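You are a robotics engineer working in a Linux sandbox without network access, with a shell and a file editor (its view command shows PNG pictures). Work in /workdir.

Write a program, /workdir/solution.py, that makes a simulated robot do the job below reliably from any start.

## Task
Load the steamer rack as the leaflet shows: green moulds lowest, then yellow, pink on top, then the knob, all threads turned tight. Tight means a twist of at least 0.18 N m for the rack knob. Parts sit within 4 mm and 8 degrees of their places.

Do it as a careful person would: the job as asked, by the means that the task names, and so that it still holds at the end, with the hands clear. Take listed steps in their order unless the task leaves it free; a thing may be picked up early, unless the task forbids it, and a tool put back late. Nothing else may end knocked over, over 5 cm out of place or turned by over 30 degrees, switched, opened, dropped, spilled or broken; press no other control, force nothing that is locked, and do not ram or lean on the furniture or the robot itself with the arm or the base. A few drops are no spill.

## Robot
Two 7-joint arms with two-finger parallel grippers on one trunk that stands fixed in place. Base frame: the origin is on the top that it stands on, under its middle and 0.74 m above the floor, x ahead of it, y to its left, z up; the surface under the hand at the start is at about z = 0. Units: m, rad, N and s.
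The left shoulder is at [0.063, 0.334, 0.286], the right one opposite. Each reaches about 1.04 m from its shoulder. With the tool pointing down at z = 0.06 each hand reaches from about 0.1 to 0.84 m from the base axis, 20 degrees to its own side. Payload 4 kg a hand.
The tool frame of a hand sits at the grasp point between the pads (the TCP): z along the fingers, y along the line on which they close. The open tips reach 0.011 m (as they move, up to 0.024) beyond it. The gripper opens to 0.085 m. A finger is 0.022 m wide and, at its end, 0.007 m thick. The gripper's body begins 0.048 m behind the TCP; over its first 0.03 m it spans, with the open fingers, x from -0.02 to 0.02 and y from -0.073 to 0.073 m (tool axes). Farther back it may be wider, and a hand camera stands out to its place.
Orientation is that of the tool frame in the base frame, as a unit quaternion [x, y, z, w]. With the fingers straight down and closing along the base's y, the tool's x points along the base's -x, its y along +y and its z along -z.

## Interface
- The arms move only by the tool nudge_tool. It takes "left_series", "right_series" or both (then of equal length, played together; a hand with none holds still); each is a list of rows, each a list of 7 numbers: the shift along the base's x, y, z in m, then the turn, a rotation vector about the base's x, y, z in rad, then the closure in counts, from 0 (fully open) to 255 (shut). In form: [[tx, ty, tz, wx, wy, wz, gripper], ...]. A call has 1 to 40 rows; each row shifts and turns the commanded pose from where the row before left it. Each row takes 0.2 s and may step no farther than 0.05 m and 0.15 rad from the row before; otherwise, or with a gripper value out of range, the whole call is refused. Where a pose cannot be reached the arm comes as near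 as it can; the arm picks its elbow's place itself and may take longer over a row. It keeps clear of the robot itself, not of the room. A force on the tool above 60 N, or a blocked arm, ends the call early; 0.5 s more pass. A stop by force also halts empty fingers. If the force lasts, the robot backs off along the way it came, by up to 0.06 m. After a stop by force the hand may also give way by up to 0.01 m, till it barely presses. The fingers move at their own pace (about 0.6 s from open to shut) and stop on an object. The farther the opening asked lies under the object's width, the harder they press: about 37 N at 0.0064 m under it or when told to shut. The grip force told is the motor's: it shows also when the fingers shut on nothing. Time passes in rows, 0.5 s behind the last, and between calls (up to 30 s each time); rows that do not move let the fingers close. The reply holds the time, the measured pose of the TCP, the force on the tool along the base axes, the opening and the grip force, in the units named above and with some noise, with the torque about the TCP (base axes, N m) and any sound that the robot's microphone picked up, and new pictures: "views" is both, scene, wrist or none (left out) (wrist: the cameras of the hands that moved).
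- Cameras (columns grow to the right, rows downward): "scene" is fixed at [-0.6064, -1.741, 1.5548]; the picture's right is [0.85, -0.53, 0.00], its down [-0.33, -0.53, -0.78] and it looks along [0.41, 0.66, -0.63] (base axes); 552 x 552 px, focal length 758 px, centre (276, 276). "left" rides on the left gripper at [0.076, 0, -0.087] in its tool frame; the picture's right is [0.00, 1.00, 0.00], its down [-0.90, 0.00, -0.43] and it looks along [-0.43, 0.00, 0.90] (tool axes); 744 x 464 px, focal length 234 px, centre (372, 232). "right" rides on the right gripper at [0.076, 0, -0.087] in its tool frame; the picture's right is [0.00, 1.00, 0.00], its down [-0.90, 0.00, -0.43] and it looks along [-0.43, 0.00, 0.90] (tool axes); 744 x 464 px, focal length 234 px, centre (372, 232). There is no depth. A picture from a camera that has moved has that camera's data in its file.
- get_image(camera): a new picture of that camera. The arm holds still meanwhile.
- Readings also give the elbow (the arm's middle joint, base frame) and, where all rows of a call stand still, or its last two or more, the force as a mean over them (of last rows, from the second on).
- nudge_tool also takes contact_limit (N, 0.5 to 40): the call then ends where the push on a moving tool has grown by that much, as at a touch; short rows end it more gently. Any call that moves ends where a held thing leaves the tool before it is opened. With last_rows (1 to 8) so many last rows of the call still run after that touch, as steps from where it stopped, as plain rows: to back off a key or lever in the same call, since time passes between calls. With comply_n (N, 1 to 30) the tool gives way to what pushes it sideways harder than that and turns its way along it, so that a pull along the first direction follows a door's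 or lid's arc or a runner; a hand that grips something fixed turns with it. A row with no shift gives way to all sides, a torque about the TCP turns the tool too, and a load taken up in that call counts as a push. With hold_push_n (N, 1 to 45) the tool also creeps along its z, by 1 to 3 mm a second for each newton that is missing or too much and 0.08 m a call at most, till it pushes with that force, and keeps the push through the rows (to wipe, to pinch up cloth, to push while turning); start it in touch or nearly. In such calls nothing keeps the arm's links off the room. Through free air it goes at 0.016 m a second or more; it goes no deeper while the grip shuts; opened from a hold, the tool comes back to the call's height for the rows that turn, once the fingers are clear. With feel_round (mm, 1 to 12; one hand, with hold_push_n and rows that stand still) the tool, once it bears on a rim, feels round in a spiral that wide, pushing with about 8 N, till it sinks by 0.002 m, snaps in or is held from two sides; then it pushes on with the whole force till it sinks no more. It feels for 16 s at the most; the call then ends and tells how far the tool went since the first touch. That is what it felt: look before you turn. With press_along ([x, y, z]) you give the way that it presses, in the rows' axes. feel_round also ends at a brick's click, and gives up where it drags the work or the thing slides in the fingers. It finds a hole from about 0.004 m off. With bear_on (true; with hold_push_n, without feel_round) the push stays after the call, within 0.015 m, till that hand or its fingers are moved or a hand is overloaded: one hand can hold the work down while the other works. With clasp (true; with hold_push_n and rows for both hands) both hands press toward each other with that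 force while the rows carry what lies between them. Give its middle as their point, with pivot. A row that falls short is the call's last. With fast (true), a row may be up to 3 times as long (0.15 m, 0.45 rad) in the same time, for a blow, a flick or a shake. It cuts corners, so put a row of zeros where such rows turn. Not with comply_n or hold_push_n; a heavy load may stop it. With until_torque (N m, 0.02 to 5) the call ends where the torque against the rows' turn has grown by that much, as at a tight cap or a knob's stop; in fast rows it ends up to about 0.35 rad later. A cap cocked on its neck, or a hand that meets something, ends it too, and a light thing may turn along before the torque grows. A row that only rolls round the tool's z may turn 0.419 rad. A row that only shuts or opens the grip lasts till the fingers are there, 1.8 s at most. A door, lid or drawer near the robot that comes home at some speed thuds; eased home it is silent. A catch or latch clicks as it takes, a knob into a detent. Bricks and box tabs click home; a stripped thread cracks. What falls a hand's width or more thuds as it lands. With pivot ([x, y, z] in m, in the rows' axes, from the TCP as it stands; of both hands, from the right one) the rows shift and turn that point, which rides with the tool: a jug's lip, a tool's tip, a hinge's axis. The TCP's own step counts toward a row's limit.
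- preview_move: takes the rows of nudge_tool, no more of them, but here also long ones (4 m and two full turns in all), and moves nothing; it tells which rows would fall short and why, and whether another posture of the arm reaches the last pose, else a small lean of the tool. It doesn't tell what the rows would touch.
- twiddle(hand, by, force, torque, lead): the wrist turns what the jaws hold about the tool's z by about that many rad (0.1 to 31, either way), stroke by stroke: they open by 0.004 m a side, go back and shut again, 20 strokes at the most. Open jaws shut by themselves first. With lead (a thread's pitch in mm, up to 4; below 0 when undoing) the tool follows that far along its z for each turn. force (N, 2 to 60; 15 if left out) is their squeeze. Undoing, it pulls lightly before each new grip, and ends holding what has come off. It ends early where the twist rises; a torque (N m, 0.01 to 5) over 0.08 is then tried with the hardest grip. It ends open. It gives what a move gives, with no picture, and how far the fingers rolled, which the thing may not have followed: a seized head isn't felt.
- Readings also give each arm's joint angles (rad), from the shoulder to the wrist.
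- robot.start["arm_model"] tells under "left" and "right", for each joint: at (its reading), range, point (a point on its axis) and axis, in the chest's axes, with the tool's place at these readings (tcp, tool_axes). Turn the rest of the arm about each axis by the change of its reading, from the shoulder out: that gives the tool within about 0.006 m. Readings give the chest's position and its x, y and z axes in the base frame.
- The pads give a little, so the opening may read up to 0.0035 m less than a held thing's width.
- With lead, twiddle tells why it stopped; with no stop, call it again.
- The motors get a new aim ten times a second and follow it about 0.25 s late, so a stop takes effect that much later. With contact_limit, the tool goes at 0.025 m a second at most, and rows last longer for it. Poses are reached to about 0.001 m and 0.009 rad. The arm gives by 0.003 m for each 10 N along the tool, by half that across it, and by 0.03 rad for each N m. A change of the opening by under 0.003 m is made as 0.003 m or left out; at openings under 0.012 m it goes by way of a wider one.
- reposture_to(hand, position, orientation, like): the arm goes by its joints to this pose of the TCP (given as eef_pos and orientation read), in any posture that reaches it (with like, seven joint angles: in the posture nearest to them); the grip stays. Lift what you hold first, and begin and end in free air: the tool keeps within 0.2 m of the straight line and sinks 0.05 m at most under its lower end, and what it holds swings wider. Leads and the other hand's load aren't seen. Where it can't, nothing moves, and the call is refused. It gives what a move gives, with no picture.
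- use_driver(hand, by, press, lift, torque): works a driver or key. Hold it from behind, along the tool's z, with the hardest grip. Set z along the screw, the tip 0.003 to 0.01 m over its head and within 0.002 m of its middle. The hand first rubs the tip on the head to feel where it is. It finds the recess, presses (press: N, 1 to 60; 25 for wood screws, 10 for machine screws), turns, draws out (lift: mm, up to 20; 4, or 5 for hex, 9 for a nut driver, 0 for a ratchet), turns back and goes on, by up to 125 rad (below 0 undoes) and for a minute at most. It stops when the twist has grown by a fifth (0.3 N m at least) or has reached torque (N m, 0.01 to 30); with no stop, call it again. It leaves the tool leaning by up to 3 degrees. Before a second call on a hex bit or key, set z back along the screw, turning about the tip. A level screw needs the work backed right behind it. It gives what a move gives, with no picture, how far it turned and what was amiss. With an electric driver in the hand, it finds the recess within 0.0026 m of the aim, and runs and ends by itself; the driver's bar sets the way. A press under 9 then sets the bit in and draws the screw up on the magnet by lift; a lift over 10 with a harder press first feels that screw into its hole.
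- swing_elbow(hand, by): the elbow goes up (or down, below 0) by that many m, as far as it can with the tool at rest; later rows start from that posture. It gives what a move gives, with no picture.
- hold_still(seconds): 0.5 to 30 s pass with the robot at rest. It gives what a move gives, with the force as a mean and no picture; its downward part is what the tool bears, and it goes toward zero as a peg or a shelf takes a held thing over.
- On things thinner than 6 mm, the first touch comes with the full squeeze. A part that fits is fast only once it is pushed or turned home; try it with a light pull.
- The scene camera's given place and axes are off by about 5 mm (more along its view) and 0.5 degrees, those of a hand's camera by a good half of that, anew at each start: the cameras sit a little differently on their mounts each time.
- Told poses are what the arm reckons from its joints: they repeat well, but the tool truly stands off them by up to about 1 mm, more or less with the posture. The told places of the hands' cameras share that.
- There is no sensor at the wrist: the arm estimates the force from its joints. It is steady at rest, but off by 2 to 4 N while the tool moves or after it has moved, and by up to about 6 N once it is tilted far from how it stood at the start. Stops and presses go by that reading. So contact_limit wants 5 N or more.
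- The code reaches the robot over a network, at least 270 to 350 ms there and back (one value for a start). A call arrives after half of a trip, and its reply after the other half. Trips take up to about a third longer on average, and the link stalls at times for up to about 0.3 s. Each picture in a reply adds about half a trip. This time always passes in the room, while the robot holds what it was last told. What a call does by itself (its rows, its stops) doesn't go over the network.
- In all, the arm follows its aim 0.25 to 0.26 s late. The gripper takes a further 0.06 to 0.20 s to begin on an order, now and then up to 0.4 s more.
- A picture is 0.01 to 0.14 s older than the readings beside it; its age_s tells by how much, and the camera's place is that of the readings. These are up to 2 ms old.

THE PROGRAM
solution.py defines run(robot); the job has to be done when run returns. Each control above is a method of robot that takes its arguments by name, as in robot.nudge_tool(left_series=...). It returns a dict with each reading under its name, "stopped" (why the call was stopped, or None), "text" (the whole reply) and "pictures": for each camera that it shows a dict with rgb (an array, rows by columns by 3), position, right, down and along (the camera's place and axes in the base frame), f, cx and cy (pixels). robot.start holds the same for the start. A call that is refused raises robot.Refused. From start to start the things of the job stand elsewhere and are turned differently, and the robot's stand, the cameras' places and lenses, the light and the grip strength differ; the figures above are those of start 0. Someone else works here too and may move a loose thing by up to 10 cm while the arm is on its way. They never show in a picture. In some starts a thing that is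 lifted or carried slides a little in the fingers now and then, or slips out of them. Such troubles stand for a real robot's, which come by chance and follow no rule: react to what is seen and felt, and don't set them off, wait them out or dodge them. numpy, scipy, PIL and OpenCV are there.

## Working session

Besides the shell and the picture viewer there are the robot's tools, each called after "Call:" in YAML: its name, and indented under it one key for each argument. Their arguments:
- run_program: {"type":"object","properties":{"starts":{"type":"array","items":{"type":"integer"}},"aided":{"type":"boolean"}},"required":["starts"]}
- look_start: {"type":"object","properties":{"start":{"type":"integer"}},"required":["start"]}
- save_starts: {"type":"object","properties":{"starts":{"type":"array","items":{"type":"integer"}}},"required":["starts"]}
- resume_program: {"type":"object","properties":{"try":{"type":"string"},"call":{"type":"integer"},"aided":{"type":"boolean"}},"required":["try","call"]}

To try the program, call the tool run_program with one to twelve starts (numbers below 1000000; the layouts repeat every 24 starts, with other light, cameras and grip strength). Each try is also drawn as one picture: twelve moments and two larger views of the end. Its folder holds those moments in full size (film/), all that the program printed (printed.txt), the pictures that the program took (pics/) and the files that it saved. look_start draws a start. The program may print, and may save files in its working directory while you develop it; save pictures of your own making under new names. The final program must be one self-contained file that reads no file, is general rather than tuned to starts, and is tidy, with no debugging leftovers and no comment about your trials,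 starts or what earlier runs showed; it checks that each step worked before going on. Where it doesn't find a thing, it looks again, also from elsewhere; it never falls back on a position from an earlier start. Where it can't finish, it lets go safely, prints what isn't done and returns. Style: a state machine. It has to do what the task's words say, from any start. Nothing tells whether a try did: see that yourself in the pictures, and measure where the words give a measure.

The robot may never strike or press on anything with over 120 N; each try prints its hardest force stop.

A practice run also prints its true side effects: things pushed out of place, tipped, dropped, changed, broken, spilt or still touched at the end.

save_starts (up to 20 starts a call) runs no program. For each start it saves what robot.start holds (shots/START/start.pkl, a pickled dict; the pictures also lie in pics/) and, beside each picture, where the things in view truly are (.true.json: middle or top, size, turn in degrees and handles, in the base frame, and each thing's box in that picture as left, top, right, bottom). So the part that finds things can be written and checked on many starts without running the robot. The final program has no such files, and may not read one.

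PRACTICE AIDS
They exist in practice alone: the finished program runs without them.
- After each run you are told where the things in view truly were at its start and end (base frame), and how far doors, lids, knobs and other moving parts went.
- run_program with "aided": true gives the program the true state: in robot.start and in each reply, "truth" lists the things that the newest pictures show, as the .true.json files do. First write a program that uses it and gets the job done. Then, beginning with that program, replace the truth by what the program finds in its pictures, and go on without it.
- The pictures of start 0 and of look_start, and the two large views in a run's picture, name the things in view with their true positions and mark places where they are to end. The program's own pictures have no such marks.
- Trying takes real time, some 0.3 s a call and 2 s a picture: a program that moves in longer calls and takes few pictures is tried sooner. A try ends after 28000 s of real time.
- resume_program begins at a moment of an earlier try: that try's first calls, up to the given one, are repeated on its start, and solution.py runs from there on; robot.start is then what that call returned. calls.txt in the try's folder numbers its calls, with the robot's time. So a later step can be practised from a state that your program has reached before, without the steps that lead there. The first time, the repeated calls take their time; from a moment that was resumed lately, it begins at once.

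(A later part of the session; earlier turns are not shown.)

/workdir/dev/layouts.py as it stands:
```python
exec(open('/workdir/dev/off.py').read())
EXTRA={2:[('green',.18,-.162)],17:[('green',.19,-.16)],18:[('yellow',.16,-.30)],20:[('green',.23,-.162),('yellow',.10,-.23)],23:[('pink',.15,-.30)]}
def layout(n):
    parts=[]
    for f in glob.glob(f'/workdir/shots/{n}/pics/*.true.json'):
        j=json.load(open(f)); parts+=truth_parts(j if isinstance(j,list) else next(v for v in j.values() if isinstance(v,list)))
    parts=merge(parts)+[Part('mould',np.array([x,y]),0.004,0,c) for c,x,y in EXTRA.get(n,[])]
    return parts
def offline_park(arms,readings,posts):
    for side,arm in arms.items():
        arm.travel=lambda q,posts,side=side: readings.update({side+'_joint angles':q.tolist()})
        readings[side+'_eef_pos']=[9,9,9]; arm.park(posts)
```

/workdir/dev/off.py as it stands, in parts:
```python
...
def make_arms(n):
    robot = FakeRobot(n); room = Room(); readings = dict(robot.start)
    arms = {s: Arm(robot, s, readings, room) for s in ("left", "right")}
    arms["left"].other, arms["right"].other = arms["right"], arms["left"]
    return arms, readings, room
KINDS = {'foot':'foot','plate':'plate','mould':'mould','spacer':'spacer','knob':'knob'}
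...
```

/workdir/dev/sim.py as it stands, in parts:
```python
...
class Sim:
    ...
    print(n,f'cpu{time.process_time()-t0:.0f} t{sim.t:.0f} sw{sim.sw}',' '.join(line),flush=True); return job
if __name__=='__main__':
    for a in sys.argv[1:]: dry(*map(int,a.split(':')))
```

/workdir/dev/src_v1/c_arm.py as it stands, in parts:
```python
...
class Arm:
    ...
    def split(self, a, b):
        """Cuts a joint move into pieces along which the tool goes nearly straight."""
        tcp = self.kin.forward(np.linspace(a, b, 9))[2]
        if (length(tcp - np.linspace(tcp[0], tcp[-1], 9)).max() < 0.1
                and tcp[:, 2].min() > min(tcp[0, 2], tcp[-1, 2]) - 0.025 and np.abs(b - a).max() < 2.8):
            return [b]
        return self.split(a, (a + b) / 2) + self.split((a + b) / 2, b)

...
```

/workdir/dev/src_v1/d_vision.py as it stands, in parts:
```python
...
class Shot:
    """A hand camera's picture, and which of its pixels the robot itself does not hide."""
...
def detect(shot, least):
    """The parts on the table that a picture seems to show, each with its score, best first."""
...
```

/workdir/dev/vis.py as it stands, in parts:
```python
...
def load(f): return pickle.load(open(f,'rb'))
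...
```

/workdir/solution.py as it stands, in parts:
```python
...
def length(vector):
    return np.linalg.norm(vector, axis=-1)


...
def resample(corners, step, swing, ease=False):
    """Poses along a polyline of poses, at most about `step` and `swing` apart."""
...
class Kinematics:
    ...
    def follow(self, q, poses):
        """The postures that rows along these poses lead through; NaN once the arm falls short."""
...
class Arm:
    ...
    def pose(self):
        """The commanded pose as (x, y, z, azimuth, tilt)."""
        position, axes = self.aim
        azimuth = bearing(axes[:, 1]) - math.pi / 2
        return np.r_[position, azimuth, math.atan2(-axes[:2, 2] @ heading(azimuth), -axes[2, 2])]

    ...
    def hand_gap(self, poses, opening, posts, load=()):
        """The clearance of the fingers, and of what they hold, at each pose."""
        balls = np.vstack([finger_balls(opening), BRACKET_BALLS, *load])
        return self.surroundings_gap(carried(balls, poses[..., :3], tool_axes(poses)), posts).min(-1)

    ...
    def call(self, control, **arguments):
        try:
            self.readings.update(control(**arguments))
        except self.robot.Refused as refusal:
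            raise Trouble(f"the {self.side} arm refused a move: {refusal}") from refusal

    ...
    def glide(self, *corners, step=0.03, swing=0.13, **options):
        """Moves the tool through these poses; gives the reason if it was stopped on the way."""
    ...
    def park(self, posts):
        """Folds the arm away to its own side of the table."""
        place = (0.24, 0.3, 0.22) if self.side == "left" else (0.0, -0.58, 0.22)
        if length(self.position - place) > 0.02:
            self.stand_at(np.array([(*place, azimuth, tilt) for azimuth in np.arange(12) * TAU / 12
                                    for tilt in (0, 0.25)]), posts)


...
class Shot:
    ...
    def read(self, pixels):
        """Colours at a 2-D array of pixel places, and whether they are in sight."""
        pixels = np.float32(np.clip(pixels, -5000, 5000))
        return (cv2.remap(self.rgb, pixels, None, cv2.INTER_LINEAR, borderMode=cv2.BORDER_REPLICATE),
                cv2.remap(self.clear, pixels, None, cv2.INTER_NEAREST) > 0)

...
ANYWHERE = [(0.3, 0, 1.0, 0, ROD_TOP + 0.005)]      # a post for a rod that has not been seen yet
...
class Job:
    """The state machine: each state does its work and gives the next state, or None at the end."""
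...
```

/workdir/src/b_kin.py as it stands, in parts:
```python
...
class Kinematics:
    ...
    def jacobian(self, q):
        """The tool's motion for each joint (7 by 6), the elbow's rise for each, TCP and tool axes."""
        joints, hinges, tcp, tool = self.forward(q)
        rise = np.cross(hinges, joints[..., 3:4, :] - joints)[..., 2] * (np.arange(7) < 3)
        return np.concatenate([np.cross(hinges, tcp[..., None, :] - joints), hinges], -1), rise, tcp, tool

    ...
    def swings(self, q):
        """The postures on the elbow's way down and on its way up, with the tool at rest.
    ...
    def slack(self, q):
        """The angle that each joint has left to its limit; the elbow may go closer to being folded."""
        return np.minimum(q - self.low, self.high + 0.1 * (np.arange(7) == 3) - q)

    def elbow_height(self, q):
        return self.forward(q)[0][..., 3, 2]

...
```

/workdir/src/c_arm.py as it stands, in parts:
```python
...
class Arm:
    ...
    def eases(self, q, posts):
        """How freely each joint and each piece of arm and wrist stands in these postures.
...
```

```bash
cd /workdir; cat > dev/e8.py <<'E'
import pickle
np.set_printoptions(precision=2, suppress=True, linewidth=200)
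def run(robot):
    job = Job(robot); R = job.arms["left"].readings
    room = job.room; room.side_wall = 0.59; room.shelf_front = 0.3
    arm = job.arms["right"]; rng = np.random.default_rng(1); log = []
    arm.park(ANYWHERE)
    n = 0
    for k in range(3000):
        if n >= 110: break
        q0 = arm.q; t0 = R["t"]
        if n % 3 == 2:
            sw = arm.kin.swings(q0); e = arm.eases(sw, ANYWHERE).min(-1); ok = np.logical_and.accumulate(e >= 0)
            z = arm.kin.elbow_height(sw) - arm.kin.elbow_height(q0); opts = z[ok & (np.abs(z) > 0.004)]
            n += 1
            if len(opts) == 0: continue
            by = float(rng.choice(opts))
            if by > 0 and by == opts.max() and arm.eases(sw[ok], ANYWHERE).min() > 0.5: by += 0.05
            arm.call(robot.swing_elbow, hand="right", by=by); log.append(("swing", q0, by, arm.q))
            print("swing %.3f got %.3f dt %.1f" % (by, arm.kin.elbow_height(arm.q) - arm.kin.elbow_height(q0), R["t"] - t0), q0, arm.q, R["stopped"])
            continue
        r, b = rng.choice([0.18, 0.22, 0.3, 0.4, 0.5]), rng.uniform(-2.6, 0.8)
        goal = np.array([0.063 + r * math.cos(b), -0.334 + r * math.sin(b), rng.uniform(0.22, 0.3), arm.pose[3] + rng.uniform(-2.5, 2.5), rng.choice([0, 0.3, 0.66])])
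        poses = resample([arm.pose, goal], 0.03, 0.13, True)[1:]
        if len(poses) > 30: continue
        track = arm.kin.follow(arm.q, poses)
        if arm.eases(track, ANYWHERE).min() < 0.2 or arm.hand_gap(poses, 0.085, ANYWHERE).min() < 0.02: continue
        n += 1; arm.glide(goal); log.append(("glide", q0, poses, arm.q))
        print(f"glide {len(poses)} dt {R['t'] - t0:.1f}", q0, arm.q, "dq", arm.q - track[-1], "miss %.3f" % length(arm.position - goal[:3]), R["stopped"])
        if R["stopped"]: break
    pickle.dump(log, open("moves.pkl", "wb"))
E
cat src/*.py dev/e8.py > solution.py
```

```text
(no output)
```

Call:
run_program:
  starts: [20]
  aided: true

```text
start 20: the program crashed; ended at 14 s after 4 calls; force stops 0; side effects: none; picture: runs/016_start20/film.png
truly, at the start (base frame, m): steamer rack foot middle [0.261, 0.006, 0.081], turned 17.0 degrees; steamer plate middle [0.258, 0.367, 0.014], turned -90.0 degrees; green cake mould middle [0.308, -0.24, 0.021], turned -90.0 degrees; green cake mould middle [0.386, -0.318, 0.021], turned -90.0 degrees; rack spacer middle [0.279, 0.511, 0.013], turned 95.0 degrees; steamer plate middle [0.258, 0.203, 0.014], turned -90.0 degrees; yellow cake mould middle [0.308, -0.162, 0.021], turned -90.0 degrees; yellow cake mould middle [0.407, -0.241, 0.021], turned -129.0 degrees; rack spacer middle [0.394, 0.384, 0.017], turned 87.0 degrees; steamer plate middle [0.399, 0.285, 0.014], turned -90.0 degrees; pink cake mould middle [0.23, -0.24, 0.021], turned -90.0 degrees; pink cake mould middle [0.308, -0.318, 0.021], turned -90.0 degrees; pink cake mould middle [0.386, -0.162, 0.021], turned -90.0 degrees; rack knob middle [0.384, 0.162, 0.024], turned -9.0 degrees; steamer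 leaflet middle [0.562, -0.32, 0.133], turned -91.0 degrees; mould tray middle [0.308, -0.24, 0.007], turned -90.0 degrees
truly, at the end (base frame, m): steamer rack foot middle [0.261, 0.006, 0.081], turned 17.0 degrees; steamer plate middle [0.258, 0.367, 0.014], turned -90.0 degrees; green cake mould middle [0.308, -0.24, 0.021], turned -90.0 degrees; green cake mould middle [0.386, -0.318, 0.021], turned -90.0 degrees; rack spacer middle [0.279, 0.511, 0.013], turned 95.0 degrees; steamer plate middle [0.258, 0.203, 0.014], turned -90.0 degrees; yellow cake mould middle [0.407, -0.241, 0.021], turned -129.0 degrees; rack spacer middle [0.394, 0.384, 0.017], turned 87.0 degrees; steamer plate middle [0.399, 0.285, 0.014], turned -90.0 degrees; pink cake mould middle [0.308, -0.318, 0.021], turned -90.0 degrees; pink cake mould middle [0.386, -0.162, 0.021], turned -90.0 degrees; rack knob middle [0.384, 0.162, 0.024], turned -9.0 degrees; rack tray middle [0.328, 0.285, 0.007], turned -90.0 degrees; red tea towel middle [0.297, -0.475, 0.018], its own corners [[0.353, -0.417, 0.001], [0.391, -0.461, 0.001], [0.2, -0.561, 0.001], [0.229, -0.359, 0.01]], 24% lying open
glide 6 dt 2.0 [-2.58  0.79 -1.96  2.21  0.73  1.37  2.03] [-2.66  0.53 -2.07  2.06  0.47  1.39  1.71] dq [ 0.   -0.    0.01 -0.   -0.   -0.    0.  ] miss 0.001 None
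glide 15 dt 3.9 [-2.66  0.53 -2.07  2.06  0.47  1.39  1.71] [-1.73  0.7  -0.93  1.37  0.56  1.35  0.88] dq [-0.    0.01 -0.01 -0.01  0.01  0.01 -0.01] miss 0.001 None
Traceback (most recent call last):
  File "solution.py", line 1508, in run
    sw = arm.kin.swings(q0); e = arm.eases(sw, ANYWHERE).min(-1); ok = np.logical_and.accumulate(e >= 0)
  File "solution.py", line 189, in swings
    free *= (way * np.sign(rate))[..., None]
ValueError: non-broadcastable output operand with shape (2,7) doesn't match the broadcast shape (2,2,7)
```

```bash
cd /workdir; sed -i 's/sw = arm.kin.swings(q0); /sw = arm.kin.swings(q0[None])[:, :, 0]; /' dev/e8.py; cat src/*.py dev/e8.py > solution.py; cat > /tmp/d3.py <<'E'
exec(open('/workdir/dev/sim.py').read().replace("__name__=='__main__'","False"))
exec(open('/workdir/dev/e8.py').read())
s=Sim(20); s.start['t']=0
run(s)
E
cd /tmp; OMP_NUM_THREADS=1 timeout 500 python3 /tmp/d3.py | cut -c1-150 | tail -5
```

```text
glide 11 dt 0.0 [-0.62  0.35 -1.56  1.91  0.37  1.25  1.64] [-1.39  0.78 -1.67  2.13  0.13  1.27  1.72] dq [ 0. -0. -0.  0.  0.  0. -0.] miss 0.000 No
swing -0.138 got -0.142 dt 0.0 [-1.39  0.78 -1.67  2.13  0.13  1.27  1.72] [-1.23  1.19 -2.    2.13  0.42  1.41  1.13] None
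glide 15 dt 0.0 [-1.23  1.19 -2.    2.13  0.42  1.41  1.13] [-0.86  0.41 -1.44  2.02  0.46  1.11  0.29] dq [ 0. -0.  0. -0. -0.  0. -0.] miss 0.000 No
glide 16 dt 0.0 [-0.86  0.41 -1.44  2.02  0.46  1.11  0.29] [-1.37  0.93 -2.11  2.2   0.76  1.55  1.44] dq [-0. -0.  0.  0.  0. -0. -0.] miss 0.000 No
swing -0.078 got -0.082 dt 0.0 [-1.37  0.93 -2.11  2.2   0.76  1.55  1.44] [-1.15  1.16 -2.28  2.2   0.8   1.82  1.14] None
```

Call:
run_program:
  starts: [20]
  aided: true

```text
start 20: the program ran to its end; ended at 386 s after 95 calls; force stops 0; side effects: none; picture: runs/017_start20/film.png
truly, at the start (base frame, m): steamer rack foot middle [0.261, 0.006, 0.081], turned 17.0 degrees; steamer plate middle [0.258, 0.367, 0.014], turned -90.0 degrees; green cake mould middle [0.308, -0.24, 0.021], turned -90.0 degrees; green cake mould middle [0.386, -0.318, 0.021], turned -90.0 degrees; rack spacer middle [0.279, 0.511, 0.013], turned 95.0 degrees; steamer plate middle [0.258, 0.203, 0.014], turned -90.0 degrees; yellow cake mould middle [0.308, -0.162, 0.021], turned -90.0 degrees; yellow cake mould middle [0.407, -0.241, 0.021], turned -129.0 degrees; rack spacer middle [0.394, 0.384, 0.017], turned 87.0 degrees; steamer plate middle [0.399, 0.285, 0.014], turned -90.0 degrees; pink cake mould middle [0.23, -0.24, 0.021], turned -90.0 degrees; pink cake mould middle [0.308, -0.318, 0.021], turned -90.0 degrees; pink cake mould middle [0.386, -0.162, 0.021], turned -90.0 degrees; rack knob middle [0.384, 0.162, 0.024], turned -9.0 degrees; steamer leaflet middle [0.562, -0.32, 0.133], turned -91.0 degrees; mould tray middle [0.308, -0.24, 0.007], turned -90.0 degrees
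truly, at the end (base frame, m): steamer rack foot middle [0.261, 0.006, 0.081], turned 17.0 degrees; steamer plate middle [0.258, 0.367, 0.014], turned -90.0 degrees; green cake mould middle [0.308, -0.24, 0.021], turned -90.0 degrees; green cake mould middle [0.211, -0.154, 0.021], turned 153.0 degrees; green cake mould middle [0.386, -0.318, 0.021], turned -90.0 degrees; rack spacer middle [0.279, 0.511, 0.013], turned 95.0 degrees; steamer plate middle [0.258, 0.203, 0.014], turned -90.0 degrees; yellow cake mould middle [0.093, -0.225, 0.017], turned -176.0 degrees; yellow cake mould middle [0.308, -0.162, 0.021], turned -90.0 degrees; yellow cake mould middle [0.407, -0.241, 0.021], turned -129.0 degrees; rack spacer middle [0.394, 0.384, 0.017], turned 87.0 degrees; steamer plate middle [0.399, 0.285, 0.014], turned -90.0 degrees; pink cake mould middle [0.23, -0.24, 0.021], turned -90.0 degrees; pink cake mould middle [0.308, -0.318, 0.021], turned -90.0 degrees; pink cake mould middle [0.386, -0.162, 0.021], turned -90.0 degrees; rack knob middle [0.384, 0.162, 0.024], turned -9.0 degrees
26  1.6  -1.61] None
glide 23 dt 5.5 [-1.49  0.96 -1.63  1.63  1.26  1.6  -1.61] [-1.07  0.76 -2.24  2.21  0.57  1.48 -1.05] dq [-0.   -0.    0.   -0.   -0.    0.    0.01] miss 0.001 None
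glide 11 dt 3.1 [-1.07  0.76 -2.24  2.21  0.57  1.48 -1.05] [-0.92  1.11 -2.62  2.27  0.65  1.63 -0.55] dq [ 0.    0.   -0.01  0.   -0.    0.   -0.01] miss 0.001 None
swing 0.082 got 0.078 dt 2.3 [-0.92  1.11 -2.62  2.27  0.65  1.63 -0.55] [-1.37  0.89 -2.46  2.27  0.53  1.33 -0.03] None
glide 29 dt 6.7 [-1.37  0.89 -2.46  2.27  0.53  1.33 -0.03] [-1.87 -0.1  -2.16  1.96 -0.09  1.13 -1.46] dq [ 0.01 -0.    0.02  0.    0.   -0.    0.  ] miss 0.001 None
glide 10 dt 2.9 [-1.87 -0.1  -2.16  1.96 -0.09  1.13 -1.46] [-1.9   0.14 -2.16  2.23  0.38  1.21 -2.4 ] dq [-0.  0.  0. -0.  0.  0.  0.] miss 0.000 None
glide 17 dt 4.3 [-1.9   0.14 -2.16  2.23  0.38  1.21 -2.4 ] [-1.57  0.17 -2.17  2.02  0.45  1.13 -1.28] dq [-0.02 -0.01 -0.01 -0.01 -0.01 -0.    0.02] miss 0.001 None
glide 28 dt 6.5 [-1.57  0.17 -2.17  2.02  0.45  1.13 -1.28] [-2.65  0.73 -2.28  2.12  0.53  1.55 -2.66] dq [-0.01 -0.02  0.01 -0.   -0.   -0.01  0.03] miss 0.001 None
swing -0.018 got -0.019 dt 1.5 [-2.65  0.73 -2.28  2.12  0.53  1.55 -2.66] [-2.56  0.79 -2.3   2.12  0.56  1.61 -2.77] None
glide 24 dt 5.8 [-2.56  0.79 -2.3   2.12  0.56  1.61 -2.77] [-0.93  0.58 -1.69  1.96  0.6   1.31 -1.82] dq [ 0.01  0.01 -0.01 -0.    0.01  0.01 -0.02] miss 0.000 None
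glide 20 dt 4.8 [-0.93  0.58 -1.69  1.96  0.6   1.31 -1.82] [-1.25  1.31 -2.13  1.8   1.12  1.73  0.07] dq [-0.   -0.    0.01 -0.   -0.   -0.    0.  ] miss 0.001 None
swing 0.250 got 0.243 dt 3.3 [-1.25  1.31 -2.13  1.8   1.12  1.73  0.07] [-1.42  0.56 -1.31  1.8   0.34  1.03  0.86] None
glide 19 dt 4.6 [-1.42  0.56 -1.31  1.8   0.34  1.03  0.86] [-0.8   0.76 -1.51  1.9   0.21  0.87  1.05] dq [-0.   -0.01  0.01 -0.   -0.01 -0.    0.02] miss 0.001 None
glide 14 dt 3.6 [-0.8   0.76 -1.51  1.9   0.21  0.87  1.05] [-0.13  1.06 -1.49  1.34  0.4   1.7   1.66] dq [-0.   -0.01  0.01  0.   -0.01 -0.    0.01] miss 0.000 None
swing 0.062 got 0.062 dt 1.8 [-0.13  1.06 -1.49  1.34  0.4   1.7   1.66] [-0.08  0.88 -1.16  1.34  0.17  1.63  1.9 ] None
glide 7 dt 2.7 [-0.08  0.88 -1.16  1.34  0.17  1.63  1.9 ] [-0.08  0.8  -1.2   1.49  0.51  1.54  2.19] dq [-0.   -0.   -0.    0.    0.   -0.    0.01] miss 0.001 None
glide 10 dt 3.0 [-0.08  0.8  -1.2   1.49  0.51  1.54  2.19] [-0.47  0.8  -1.29  1.82  0.35  1.66  2.36] dq [-0.   -0.    0.   -0.   -0.   -0.    0.01] miss 0.001 None
```

```bash
cd /workdir; cat > /tmp/d4.py <<'E'
exec(open('/workdir/dev/off.py').read())
arms,R,room=make_arms(20); kin=arms['right'].kin
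log=pickle.load(open('runs/017_start20/moves.pkl','rb')); err=[]
for kind,q0,a,q1 in log:
    if kind=='glide':
        t=kin.follow(q0,a); e=np.abs(t[-1]-q1).max(); err.append(e)
        if e>.05: print('glide',e.round(2),q0.round(2),q1.round(2),(q1-t[-1]).round(2),'minslack',kin.slack(t).min(0).round(2),'minsv',np.linalg.svd(kin.jacobian(t)[0])[1][:,-1].min().round(3))
    else:
        r=lambda q:(lambda J,rise:abs(np.linalg.svd(J)[0][:,-1]@rise))(*kin.jacobian(q)[:2])
        print('swing %.3f got %.3f rate %.3f -> %.3f  null dist %.2f'%(a,kin.elbow_height(q1)-kin.elbow_height(q0),r(q0),r(q1),length(q1-q0)),q0.round(2),q1.round(2))
print(np.sort(err).round(2))
E
python3 /tmp/d4.py
```

```text
swing -0.013 got -0.013 rate 0.067 -> 0.082  null dist 0.19 [-1.73  0.7  -0.93  1.37  0.56  1.35  0.88] [-1.78  0.75 -1.06  1.37  0.65  1.4   0.81]
glide 0.16 [-2.17 -0.81 -0.81  2.26 -0.41  1.26 -0.55] [-2.5   0.36 -0.92  2.08  0.46  0.22 -0.1 ] [ 0.05 -0.03  0.07  0.   -0.16 -0.01  0.15] minslack [0.42 1.39 1.93 0.31 2.44 0.79 2.51] minsv 0.026
swing -0.128 got -0.124 rate 0.014 -> 0.161  null dist 1.73 [-2.5   0.36 -0.92  2.08  0.46  0.22 -0.1 ] [-2.72  0.88 -1.64  2.07  1.47  0.85 -0.95]
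swing -0.074 got -0.081 rate 0.135 -> 0.152  null dist 0.55 [-1.22  0.78 -2.05  2.19  0.69  1.43  0.02] [-1.    1.03 -2.2   2.19  0.77  1.68 -0.29]
swing 0.114 got 0.110 rate 0.164 -> 0.101  null dist 0.79 [-1.04  1.03 -1.76  1.72  1.    1.65 -0.78] [-1.04  0.67 -1.34  1.72  0.68  1.31 -0.45]
swing 0.251 got 0.245 rate 0.158 -> 0.048  null dist 2.02 [-1.77  1.18 -2.16  2.21  0.43  1.29  0.82] [-2.23  0.25 -1.52  2.21 -0.32  1.28  2.24]
swing 0.017 got 0.012 rate 0.048 -> 0.029  null dist 0.31 [-2.07  0.54 -0.85  1.5   0.12  1.41  2.  ] [-1.94  0.47 -0.62  1.5   0.01  1.4   2.12]
glide 0.07 [-1.94  0.47 -0.62  1.5   0.01  1.4   2.12] [-1.55  0.09 -0.28  1.91  0.16  0.87 -0.41] [ 0.07  0.    0.07 -0.   -0.01  0.    0.01] minslack [1.08 1.73 2.44 0.71 2.83 0.64 0.94] minsv 0.16
glide 0.07 [-1.55  0.09 -0.28  1.91  0.16  0.87 -0.41] [-1.34 -0.06 -0.3   2.13  0.18  1.3  -2.5 ] [ 0.07  0.    0.07 -0.    0.    0.   -0.  ] minslack [1.51 2.12 2.68 0.5  2.72 0.74 0.56] minsv 0.168
glide 0.07 [-1.34 -0.06 -0.3   2.13  0.18  1.3  -2.5 ] [-1.1  -0.13 -0.34  2.16 -0.05  1.11 -1.23] [-0.07  0.   -0.06 -0.01 -0.01  0.01  0.02] minslack [1.72 2.02 2.71 0.43 2.87 0.74 0.56] minsv 0.163
glide 0.07 [-1.84  0.47  0.3   1.4  -0.01  1.57 -2.73] [-1.9  -0.08  0.26  2.06  0.34  1.09 -1.4 ] [ 0.07 -0.    0.06 -0.    0.    0.01 -0.01] minslack [1.08 1.74 2.76 0.57 2.71 0.48 0.34] minsv 0.177
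glide 0.08 [-1.9  -0.08  0.26  2.06  0.34  1.09 -1.4 ] [-2.12  0.24  0.31  1.62 -0.08  1.29 -0.24] [-0.06 -0.   -0.08 -0.    0.02  0.   -0.02] minslack [0.99 1.96 2.65 0.58 2.72 0.75 1.68] minsv 0.187
swing 0.018 got 0.012 rate 0.049 -> 0.032  null dist 0.29 [-1.35  0.62 -0.78  1.32  0.43  1.37  2.64] [-1.25  0.56 -0.57  1.32  0.3   1.34  2.74]
glide 0.05 [-1.03  0.03 -0.04  1.91  0.    1.2   1.82] [-0.5   0.15 -0.93  2.01  0.14  1.05 -1.65] [-0.05  0.01 -0.05 -0.    0.01  0.01 -0.01] minslack [2.02 2.06 2.18 0.52 2.93 0.84 1.25] minsv 0.112
glide 0.16 [-0.81 -0.27 -0.46  2.24 -0.13  1.15 -2.18] [-1.49  0.5   0.34  1.32 -0.16  1.36  1.55] [-0.09 -0.01 -0.16 -0.01  0.08 -0.01 -0.06] minslack [1.65 1.69 2.44 0.38 2.82 0.68 0.89] minsv 0.148
glide 0.05 [-1.49  0.5   0.34  1.32 -0.16  1.36  1.55] [-1.    0.   -0.24  1.98 -0.2   1.39  2.48] [ 0.05  0.    0.05 -0.    0.    0.    0.  ] minslack [1.56 1.71 2.72 0.63 2.85 0.65 0.57] minsv 0.165
glide 1.03 [-1.    0.   -0.24  1.98 -0.2   1.39  2.48] [-1.57 -0.57 -1.37  1.97 -0.57  1.34  0.87] [-0.91 -0.76 -0.14  0.   -0.77  0.23  1.03] minslack [2.06 2.   1.78 0.49 2.77 0.66 0.6 ] minsv 0.051
swing -0.005 got -0.002 rate 0.027 -> 0.030  null dist 0.08 [-1.04 -0.4  -0.5   2.19 -0.5   1.31  1.61] [-1.1  -0.41 -0.53  2.18 -0.52  1.33  1.64]
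glide 0.07 [-1.1  -0.41 -0.53  2.18 -0.52  1.33  1.64] [-1.28  0.09 -0.13  2.03 -0.32  1.08  1.86] [ 0.07  0.    0.07 -0.    0.    0.    0.  ] minslack [1.71 1.8  2.53 0.43 2.54 0.72 1.2 ] minsv 0.152
glide 0.08 [-1.28  0.09 -0.13  2.03 -0.32  1.08  1.86] [-1.56  0.42 -0.12  1.5  -0.17  1.44  2.39] [-0.06  0.01 -0.08 -0.01  0.03 -0.   -0.02] minslack [1.55 1.78 2.93 0.61 2.73 0.6  0.64] minsv 0.187
glide 0.15 [-1.33 -0.03 -0.17  2.01 -0.33  1.13  1.52] [-1.32 -0.17 -0.8   2.17 -0.13  1.08  0.41] [-0.15 -0.02 -0.11 -0.   -0.03  0.    0.06] minslack [1.73 2.03 2.36 0.45 2.73 0.92 1.58] minsv 0.121
swing -0.008 got -0.003 rate 0.042 -> 0.047  null dist 0.08 [-1.01 -0.41 -0.71  2.19 -0.28  1.27  2.62] [-1.06 -0.43 -0.73  2.19 -0.3   1.28  2.66]
glide 0.06 [-0.88 -0.31 -0.6   2.23 -0.19  1.17  2.76] [-0.94  0.18 -1.04  1.99  0.18  1.07  0.29] [ 0.04 -0.01  0.06 -0.01 -0.02  0.    0.03] minslack [1.76 1.89 1.78 0.4  2.86 0.87 0.32] minsv 0.045
swing -0.008 got -0.003 rate 0.013 -> 0.022  null dist 0.17 [-0.94  0.18 -1.04  1.99  0.18  1.07  0.29] [-1.03  0.22 -1.16  1.99  0.23  1.08  0.23]
glide 0.08 [-1.84  0.82 -1.02  1.17  0.38  1.53  1.7 ] [-2.26  0.04 -0.55  1.86  0.02  1.25  0.13] [ 0.08 -0.    0.08 -0.   -0.    0.   -0.  ] minslack [0.71 1.39 2.03 0.77 2.68 0.52 1.36] minsv 0.146
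glide 0.08 [-2.26  0.04 -0.55  1.86  0.02  1.25  0.13] [-2.49 -0.2  -0.48  2.15 -0.12  0.87  0.06] [-0.08 -0.   -0.06 -0.   -0.02  0.    0.02] minslack [0.64 2.01 2.51 0.48 2.96 0.81 2.92] minsv 0.138
swing 0.073 got 0.019 rate 0.063 -> 0.025  null dist 0.44 [-2.4  -0.38 -1.06  2.13 -0.34  1.22 -0.51] [-2.12 -0.24 -0.95  2.13 -0.2   1.16 -0.75]
swing 0.016 got 0.017 rate 0.105 -> 0.088  null dist 0.17 [-1.62  0.57 -1.63  1.98  0.6   1.27  0.03] [-1.63  0.49 -1.56  1.98  0.53  1.21  0.13]
swing -0.017 got -0.014 rate 0.018 -> 0.047  null dist 0.44 [-1.79  0.24 -1.    1.96  0.87  0.58 -1.  ] [-1.95  0.36 -1.27  1.96  1.06  0.71 -1.16]
swing -0.093 got -0.089 rate 0.078 -> 0.134  null dist 0.82 [-1.32  0.73 -1.05  1.33  0.62  1.43 -0.39] [-1.4   1.01 -1.58  1.33  1.03  1.71 -0.65]
swing -0.066 got -0.070 rate 0.108 -> 0.151  null dist 0.53 [-1.47  0.74 -1.33  1.62  1.03  1.33 -1.47] [-1.49  0.96 -1.63  1.63  1.26  1.6  -1.61]
swing 0.082 got 0.078 rate 0.089 -> 0.096  null dist 0.81 [-0.92  1.11 -2.62  2.27  0.65  1.63 -0.55] [-1.37  0.89 -2.46  2.27  0.53  1.33 -0.03]
swing -0.018 got -0.019 rate 0.103 -> 0.110  null dist 0.17 [-2.65  0.73 -2.28  2.12  0.53  1.55 -2.66] [-2.56  0.79 -2.3   2.12  0.56  1.61 -2.77]
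swing 0.250 got 0.243 rate 0.164 -> 0.077  null dist 1.72 [-1.25  1.31 -2.13  1.8   1.12  1.73  0.07] [-1.42  0.56 -1.31  1.8   0.34  1.03  0.86]
swing 0.062 got 0.062 rate 0.138 -> 0.104  null dist 0.51 [-0.13  1.06 -1.49  1.34  0.4   1.7   1.66] [-0.08  0.88 -1.16  1.34  0.17  1.63  1.9 ]
[0.   0.   0.   0.   0.   0.01 0.01 0.01 0.01 0.01 0.01 0.01 0.01 0.01 0.01 0.01 0.01 0.01 0.01 0.01 0.01 0.01 0.01 0.01 0.01 0.01 0.01 0.01 0.01 0.01 0.02 0.02 0.02 0.02 0.02 0.02 0.02 0.02 0.02 0.02 0.02 0.02 0.02
 0.02 0.02 0.02 0.03 0.03 0.03 0.03 0.03 0.03 0.03 0.03 0.04 0.04 0.04 0.05 0.05 0.05 0.06 0.07 0.07 0.07 0.07 0.07 0.08 0.08 0.08 0.08 0.15 0.16 0.16 1.03]
```

```bash
cd /workdir; cat > /tmp/d5.py <<'E'
exec(open('/workdir/dev/layouts.py').read())
for n in range(24):
    arms,R,room=make_arms(n); ps=layout(n); out=[]
    for side,arm in arms.items():
        shot=Shot(arm,arm.robot.start['pictures'][side])
        for sc,p in detect(shot,0.5):
            d=min([length(p.xy-o.xy) for o in ps if o.name==p.name])
            if p.kind in('plate','foot') or d>.01: out.append(f'{side[0]}:{p.name}{p.xy.round(2)} {sc:.2f}'+(' FALSE' if d>.01 else ''))
    print(n,np.mean([p.xy for p in ps if p.kind=='plate'],0),'; '.join(out))
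E
OMP_NUM_THREADS=1 python3 /tmp/d5.py
```

```text
0 [0.305 0.135] l:plate[0.4  0.14] 0.96; r:spacer[ 0.5  -0.67] 0.58 FALSE
1 [0.243 0.082] l:knob[ 0.36 -0.23] 0.71 FALSE; l:plate[0.33 0.08] 0.64; l:knob[ 0.34 -0.37] 0.51 FALSE; r:plate[0.19 0.  ] 0.96; r:plate[0.33 0.09] 0.94; r:yellow mould[ 0.33 -0.43] 0.81 FALSE; r:pink mould[ 0.33 -0.36] 0.81 FALSE; r:pink mould[ 0.25 -0.51] 0.80 FALSE; r:green mould[ 0.33 -0.51] 0.78 FALSE; r:plate[0.19 0.17] 0.76; r:foot[ 0.19 -0.21] 0.66; r:spacer[ 0.46 -0.4 ] 0.57 FALSE; r:pink mould[ 0.36 -0.22] 0.55 FALSE; r:knob[ 0.32 -0.62] 0.53 FALSE; r:knob[ 0.2  -0.72] 0.51 FALSE
2 [0.255 0.285] l:plate[0.35 0.28] 0.70; r:spacer[ 0.46 -0.34] 0.53 FALSE
3 [0.338 0.084] l:plate[0.43 0.08] 0.90; r:foot[ 0.32 -0.21] 0.58; r:spacer[ 0.61 -0.54] 0.55 FALSE; r:yellow mould[ 0.63 -0.57] 0.53 FALSE; r:spacer[ 0.73 -0.81] 0.52 FALSE; r:spacer[ 0.55 -0.72] 0.51 FALSE
4 [0.299 0.139] l:plate[0.25 0.05] 0.96; l:plate[0.39 0.14] 0.96; l:plate[0.25 0.22] 0.94; l:foot[ 0.3  -0.14] 0.68; r:spacer[ 0.51 -0.63] 0.58 FALSE; r:yellow mould[ 0.61 -0.51] 0.51 FALSE
5 [0.355 0.285] l:plate[0.45 0.29] 0.97; l:plate[0.31 0.21] 0.96; l:plate[0.31 0.37] 0.96; l:foot[0.4  0.01] 0.72; r:spacer[ 0.59 -0.29] 0.61 FALSE; r:foot[0.4 0. ] 0.54; r:foot[0.48 0.18] 0.52 FALSE
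6 [0.255 0.285] l:plate[0.35 0.29] 0.94; r:spacer[ 0.48 -0.32] 0.58 FALSE
7 [0.355 0.285] l:plate[0.3 0.2] 0.93; l:plate[0.45 0.29] 0.93; l:plate[0.3  0.37] 0.91; l:foot[ 0.4 -0. ] 0.60; r:foot[ 0.4 -0. ] 0.54; r:spacer[ 0.61 -0.38] 0.53 FALSE
8 [0.342 0.284] l:plate[0.3 0.2] 0.96; l:plate[0.43 0.29] 0.95; l:plate[0.29 0.37] 0.89; l:foot[ 0.4 -0. ] 0.69; r:spacer[ 0.57 -0.36] 0.57 FALSE; r:foot[ 0.4 -0. ] 0.52
9 [0.325 0.089] l:plate[0.29 0.  ] 0.96; l:plate[0.41 0.1 ] 0.96; l:plate[0.26 0.16] 0.94; l:foot[ 0.38 -0.21] 0.60; r:spacer[ 0.58 -0.57] 0.55 FALSE
10 [0.338 0.086] l:plate[0.43 0.09] 0.94; l:knob[0.35 0.16] 0.60 FALSE; r:foot[ 0.29 -0.2 ] 0.70; r:spacer[ 0.59 -0.57] 0.56 FALSE; r:spacer[ 0.57 -0.4 ] 0.52 FALSE
11 [0.3   0.132] l:plate[0.4  0.13] 0.89; l:yellow mould[ 0.39 -0.38] 0.75 FALSE; l:green mould[ 0.39 -0.46] 0.74 FALSE; r:spacer[ 0.56 -0.51] 0.59 FALSE; r:spacer[ 0.5  -0.68] 0.50 FALSE
12 [0.355 0.285] l:plate[0.45 0.28] 0.97; l:knob[ 0.38 -0.28] 0.60 FALSE; l:foot[0.32 0.2 ] 0.52 FALSE; l:foot[0.32 0.36] 0.51 FALSE; r:plate[0.31 0.2 ] 0.92; r:foot[0.29 0.  ] 0.64; r:spacer[ 0.62 -0.29] 0.55 FALSE; r:spacer[ 0.58 -0.12] 0.55 FALSE
13 [0.32  0.282] l:plate[0.41 0.28] 0.96; l:plate[0.27 0.19] 0.87; l:plate[0.27 0.36] 0.85; l:spacer[0.44 0.51] 0.82 FALSE; l:foot[0.42 0.  ] 0.64
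14 [0.355 0.285] l:plate[0.45 0.29] 0.94; l:foot[ 0.4 -0. ] 0.75; l:knob[ 0.37 -0.28] 0.58 FALSE; r:foot[0.4 0. ] 0.54
15 [0.305 0.135] l:plate[0.4  0.14] 0.97; l:plate[0.26 0.05] 0.96; l:plate[0.26 0.22] 0.95; l:foot[ 0.31 -0.16] 0.67; r:spacer[ 0.51 -0.68] 0.54 FALSE
16 [0.327 0.079] l:plate[0.42 0.08] 0.95; r:green mould[ 0.3  -0.37] 0.64 FALSE; r:spacer[ 0.59 -0.54] 0.59 FALSE
17 [0.255 0.285] l:plate[0.35 0.28] 0.95; l:foot[ 0.25 -0.  ] 0.52; r:yellow mould[ 0.28 -0.17] 0.63 FALSE; r:pink mould[ 0.28 -0.31] 0.57 FALSE; r:spacer[ 0.48 -0.38] 0.54 FALSE
18 [0.347 0.277] l:plate[0.44 0.28] 0.95; l:foot[0.38 0.  ] 0.69; l:foot[ 0.41 -0.18] 0.51 FALSE; r:spacer[ 0.59 -0.3 ] 0.64 FALSE; r:foot[0.37 0.  ] 0.62
19 [0.355 0.285] l:plate[0.44 0.28] 0.92; l:foot[ 0.4  -0.01] 0.62; r:foot[ 0.4  -0.01] 0.59
20 [0.305 0.285] l:plate[0.39 0.28] 0.91; l:knob[ 0.39 -0.16] 0.62 FALSE; r:spacer[ 0.53 -0.3 ] 0.64 FALSE
21 [0.305 0.135] l:plate[0.4  0.13] 0.97; r:spacer[ 0.57 -0.52] 0.62 FALSE; r:yellow mould[ 0.6  -0.56] 0.57 FALSE; r:foot[ 0.3  -0.16] 0.53; r:foot[ 0.55 -0.69] 0.53 FALSE
22 [0.329 0.29 ] l:plate[0.42 0.29] 0.88; l:foot[ 0.42 -0.01] 0.61; r:plate[0.28 0.21] 0.92; r:foot[ 0.42 -0.01] 0.68; r:knob[ 0.3  -0.53] 0.54 FALSE
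23 [0.345 0.279] l:plate[0.44 0.28] 0.95; l:foot[ 0.43 -0.03] 0.69; r:spacer[ 0.59 -0.29] 0.61 FALSE; r:foot[ 0.43 -0.02] 0.59
```

```bash
cd /workdir; cat > /tmp/d6.py <<'E'
exec(open('/workdir/dev/layouts.py').read())
for n in range(24):
    ps=layout(n); m=np.mean([p.xy for p in ps if p.kind=='plate'],0); o={}
    for f in glob.glob(f'/workdir/shots/{n}/pics/*.true.json'):
        j=json.load(open(f))
        for t in (j if isinstance(j,list) else next(v for v in j.values() if isinstance(v,list))):
            if t['name'].split()[-1] not in KINDS: o[t['name']]=t
    print(n,m,' | '.join(f"{k[:9]} {(np.array(t['centre'][:2])-m).round(2)} {t.get('yaw')}" for k,t in sorted(o.items()) if k in('steamer leaflet','mould tray','rack tray','red tea towel')), [k for k in o if k not in('steamer leaflet','mould tray','rack tray','red tea towel')])
print(o['steamer leaflet'])
E
OMP_NUM_THREADS=1 python3 /tmp/d6.py
```

```text
0 [0.305 0.135]  []
1 [0.243 0.082]  []
2 [0.255 0.285] steamer l [ 0.24 -0.63] -89.0 []
3 [0.338 0.084]  []
4 [0.299 0.139]  []
5 [0.355 0.285]  []
6 [0.255 0.285]  []
7 [0.355 0.285]  []
8 [0.342 0.284]  []
9 [0.325 0.089]  []
10 [0.338 0.086]  []
11 [0.3   0.132]  []
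12 [0.355 0.285]  []
13 [0.32  0.282]  []
14 [0.355 0.285]  []
15 [0.305 0.135]  []
16 [0.327 0.079]  []
17 [0.255 0.285] steamer l [ 0.27 -0.66] -89.0 []
18 [0.347 0.277] steamer l [ 0.27 -0.59] -92.0 []
19 [0.355 0.285]  []
20 [0.305 0.285] mould tra [ 0.   -0.52] -90.0 | steamer l [ 0.26 -0.6 ] -91.0 []
21 [0.305 0.135]  []
22 [0.329 0.29 ]  []
23 [0.345 0.279] steamer l [ 0.27 -0.59] -91.0 []
{'name': 'steamer leaflet', 'centre': [0.611, -0.309, 0.133], 'size': [0.42, 0.193, 0.265], 'yaw': -91.0, 'tilt': 0, 'foot_top_z': [0.0, 0.265], 'box': [0, 169, 253, 464]}
```

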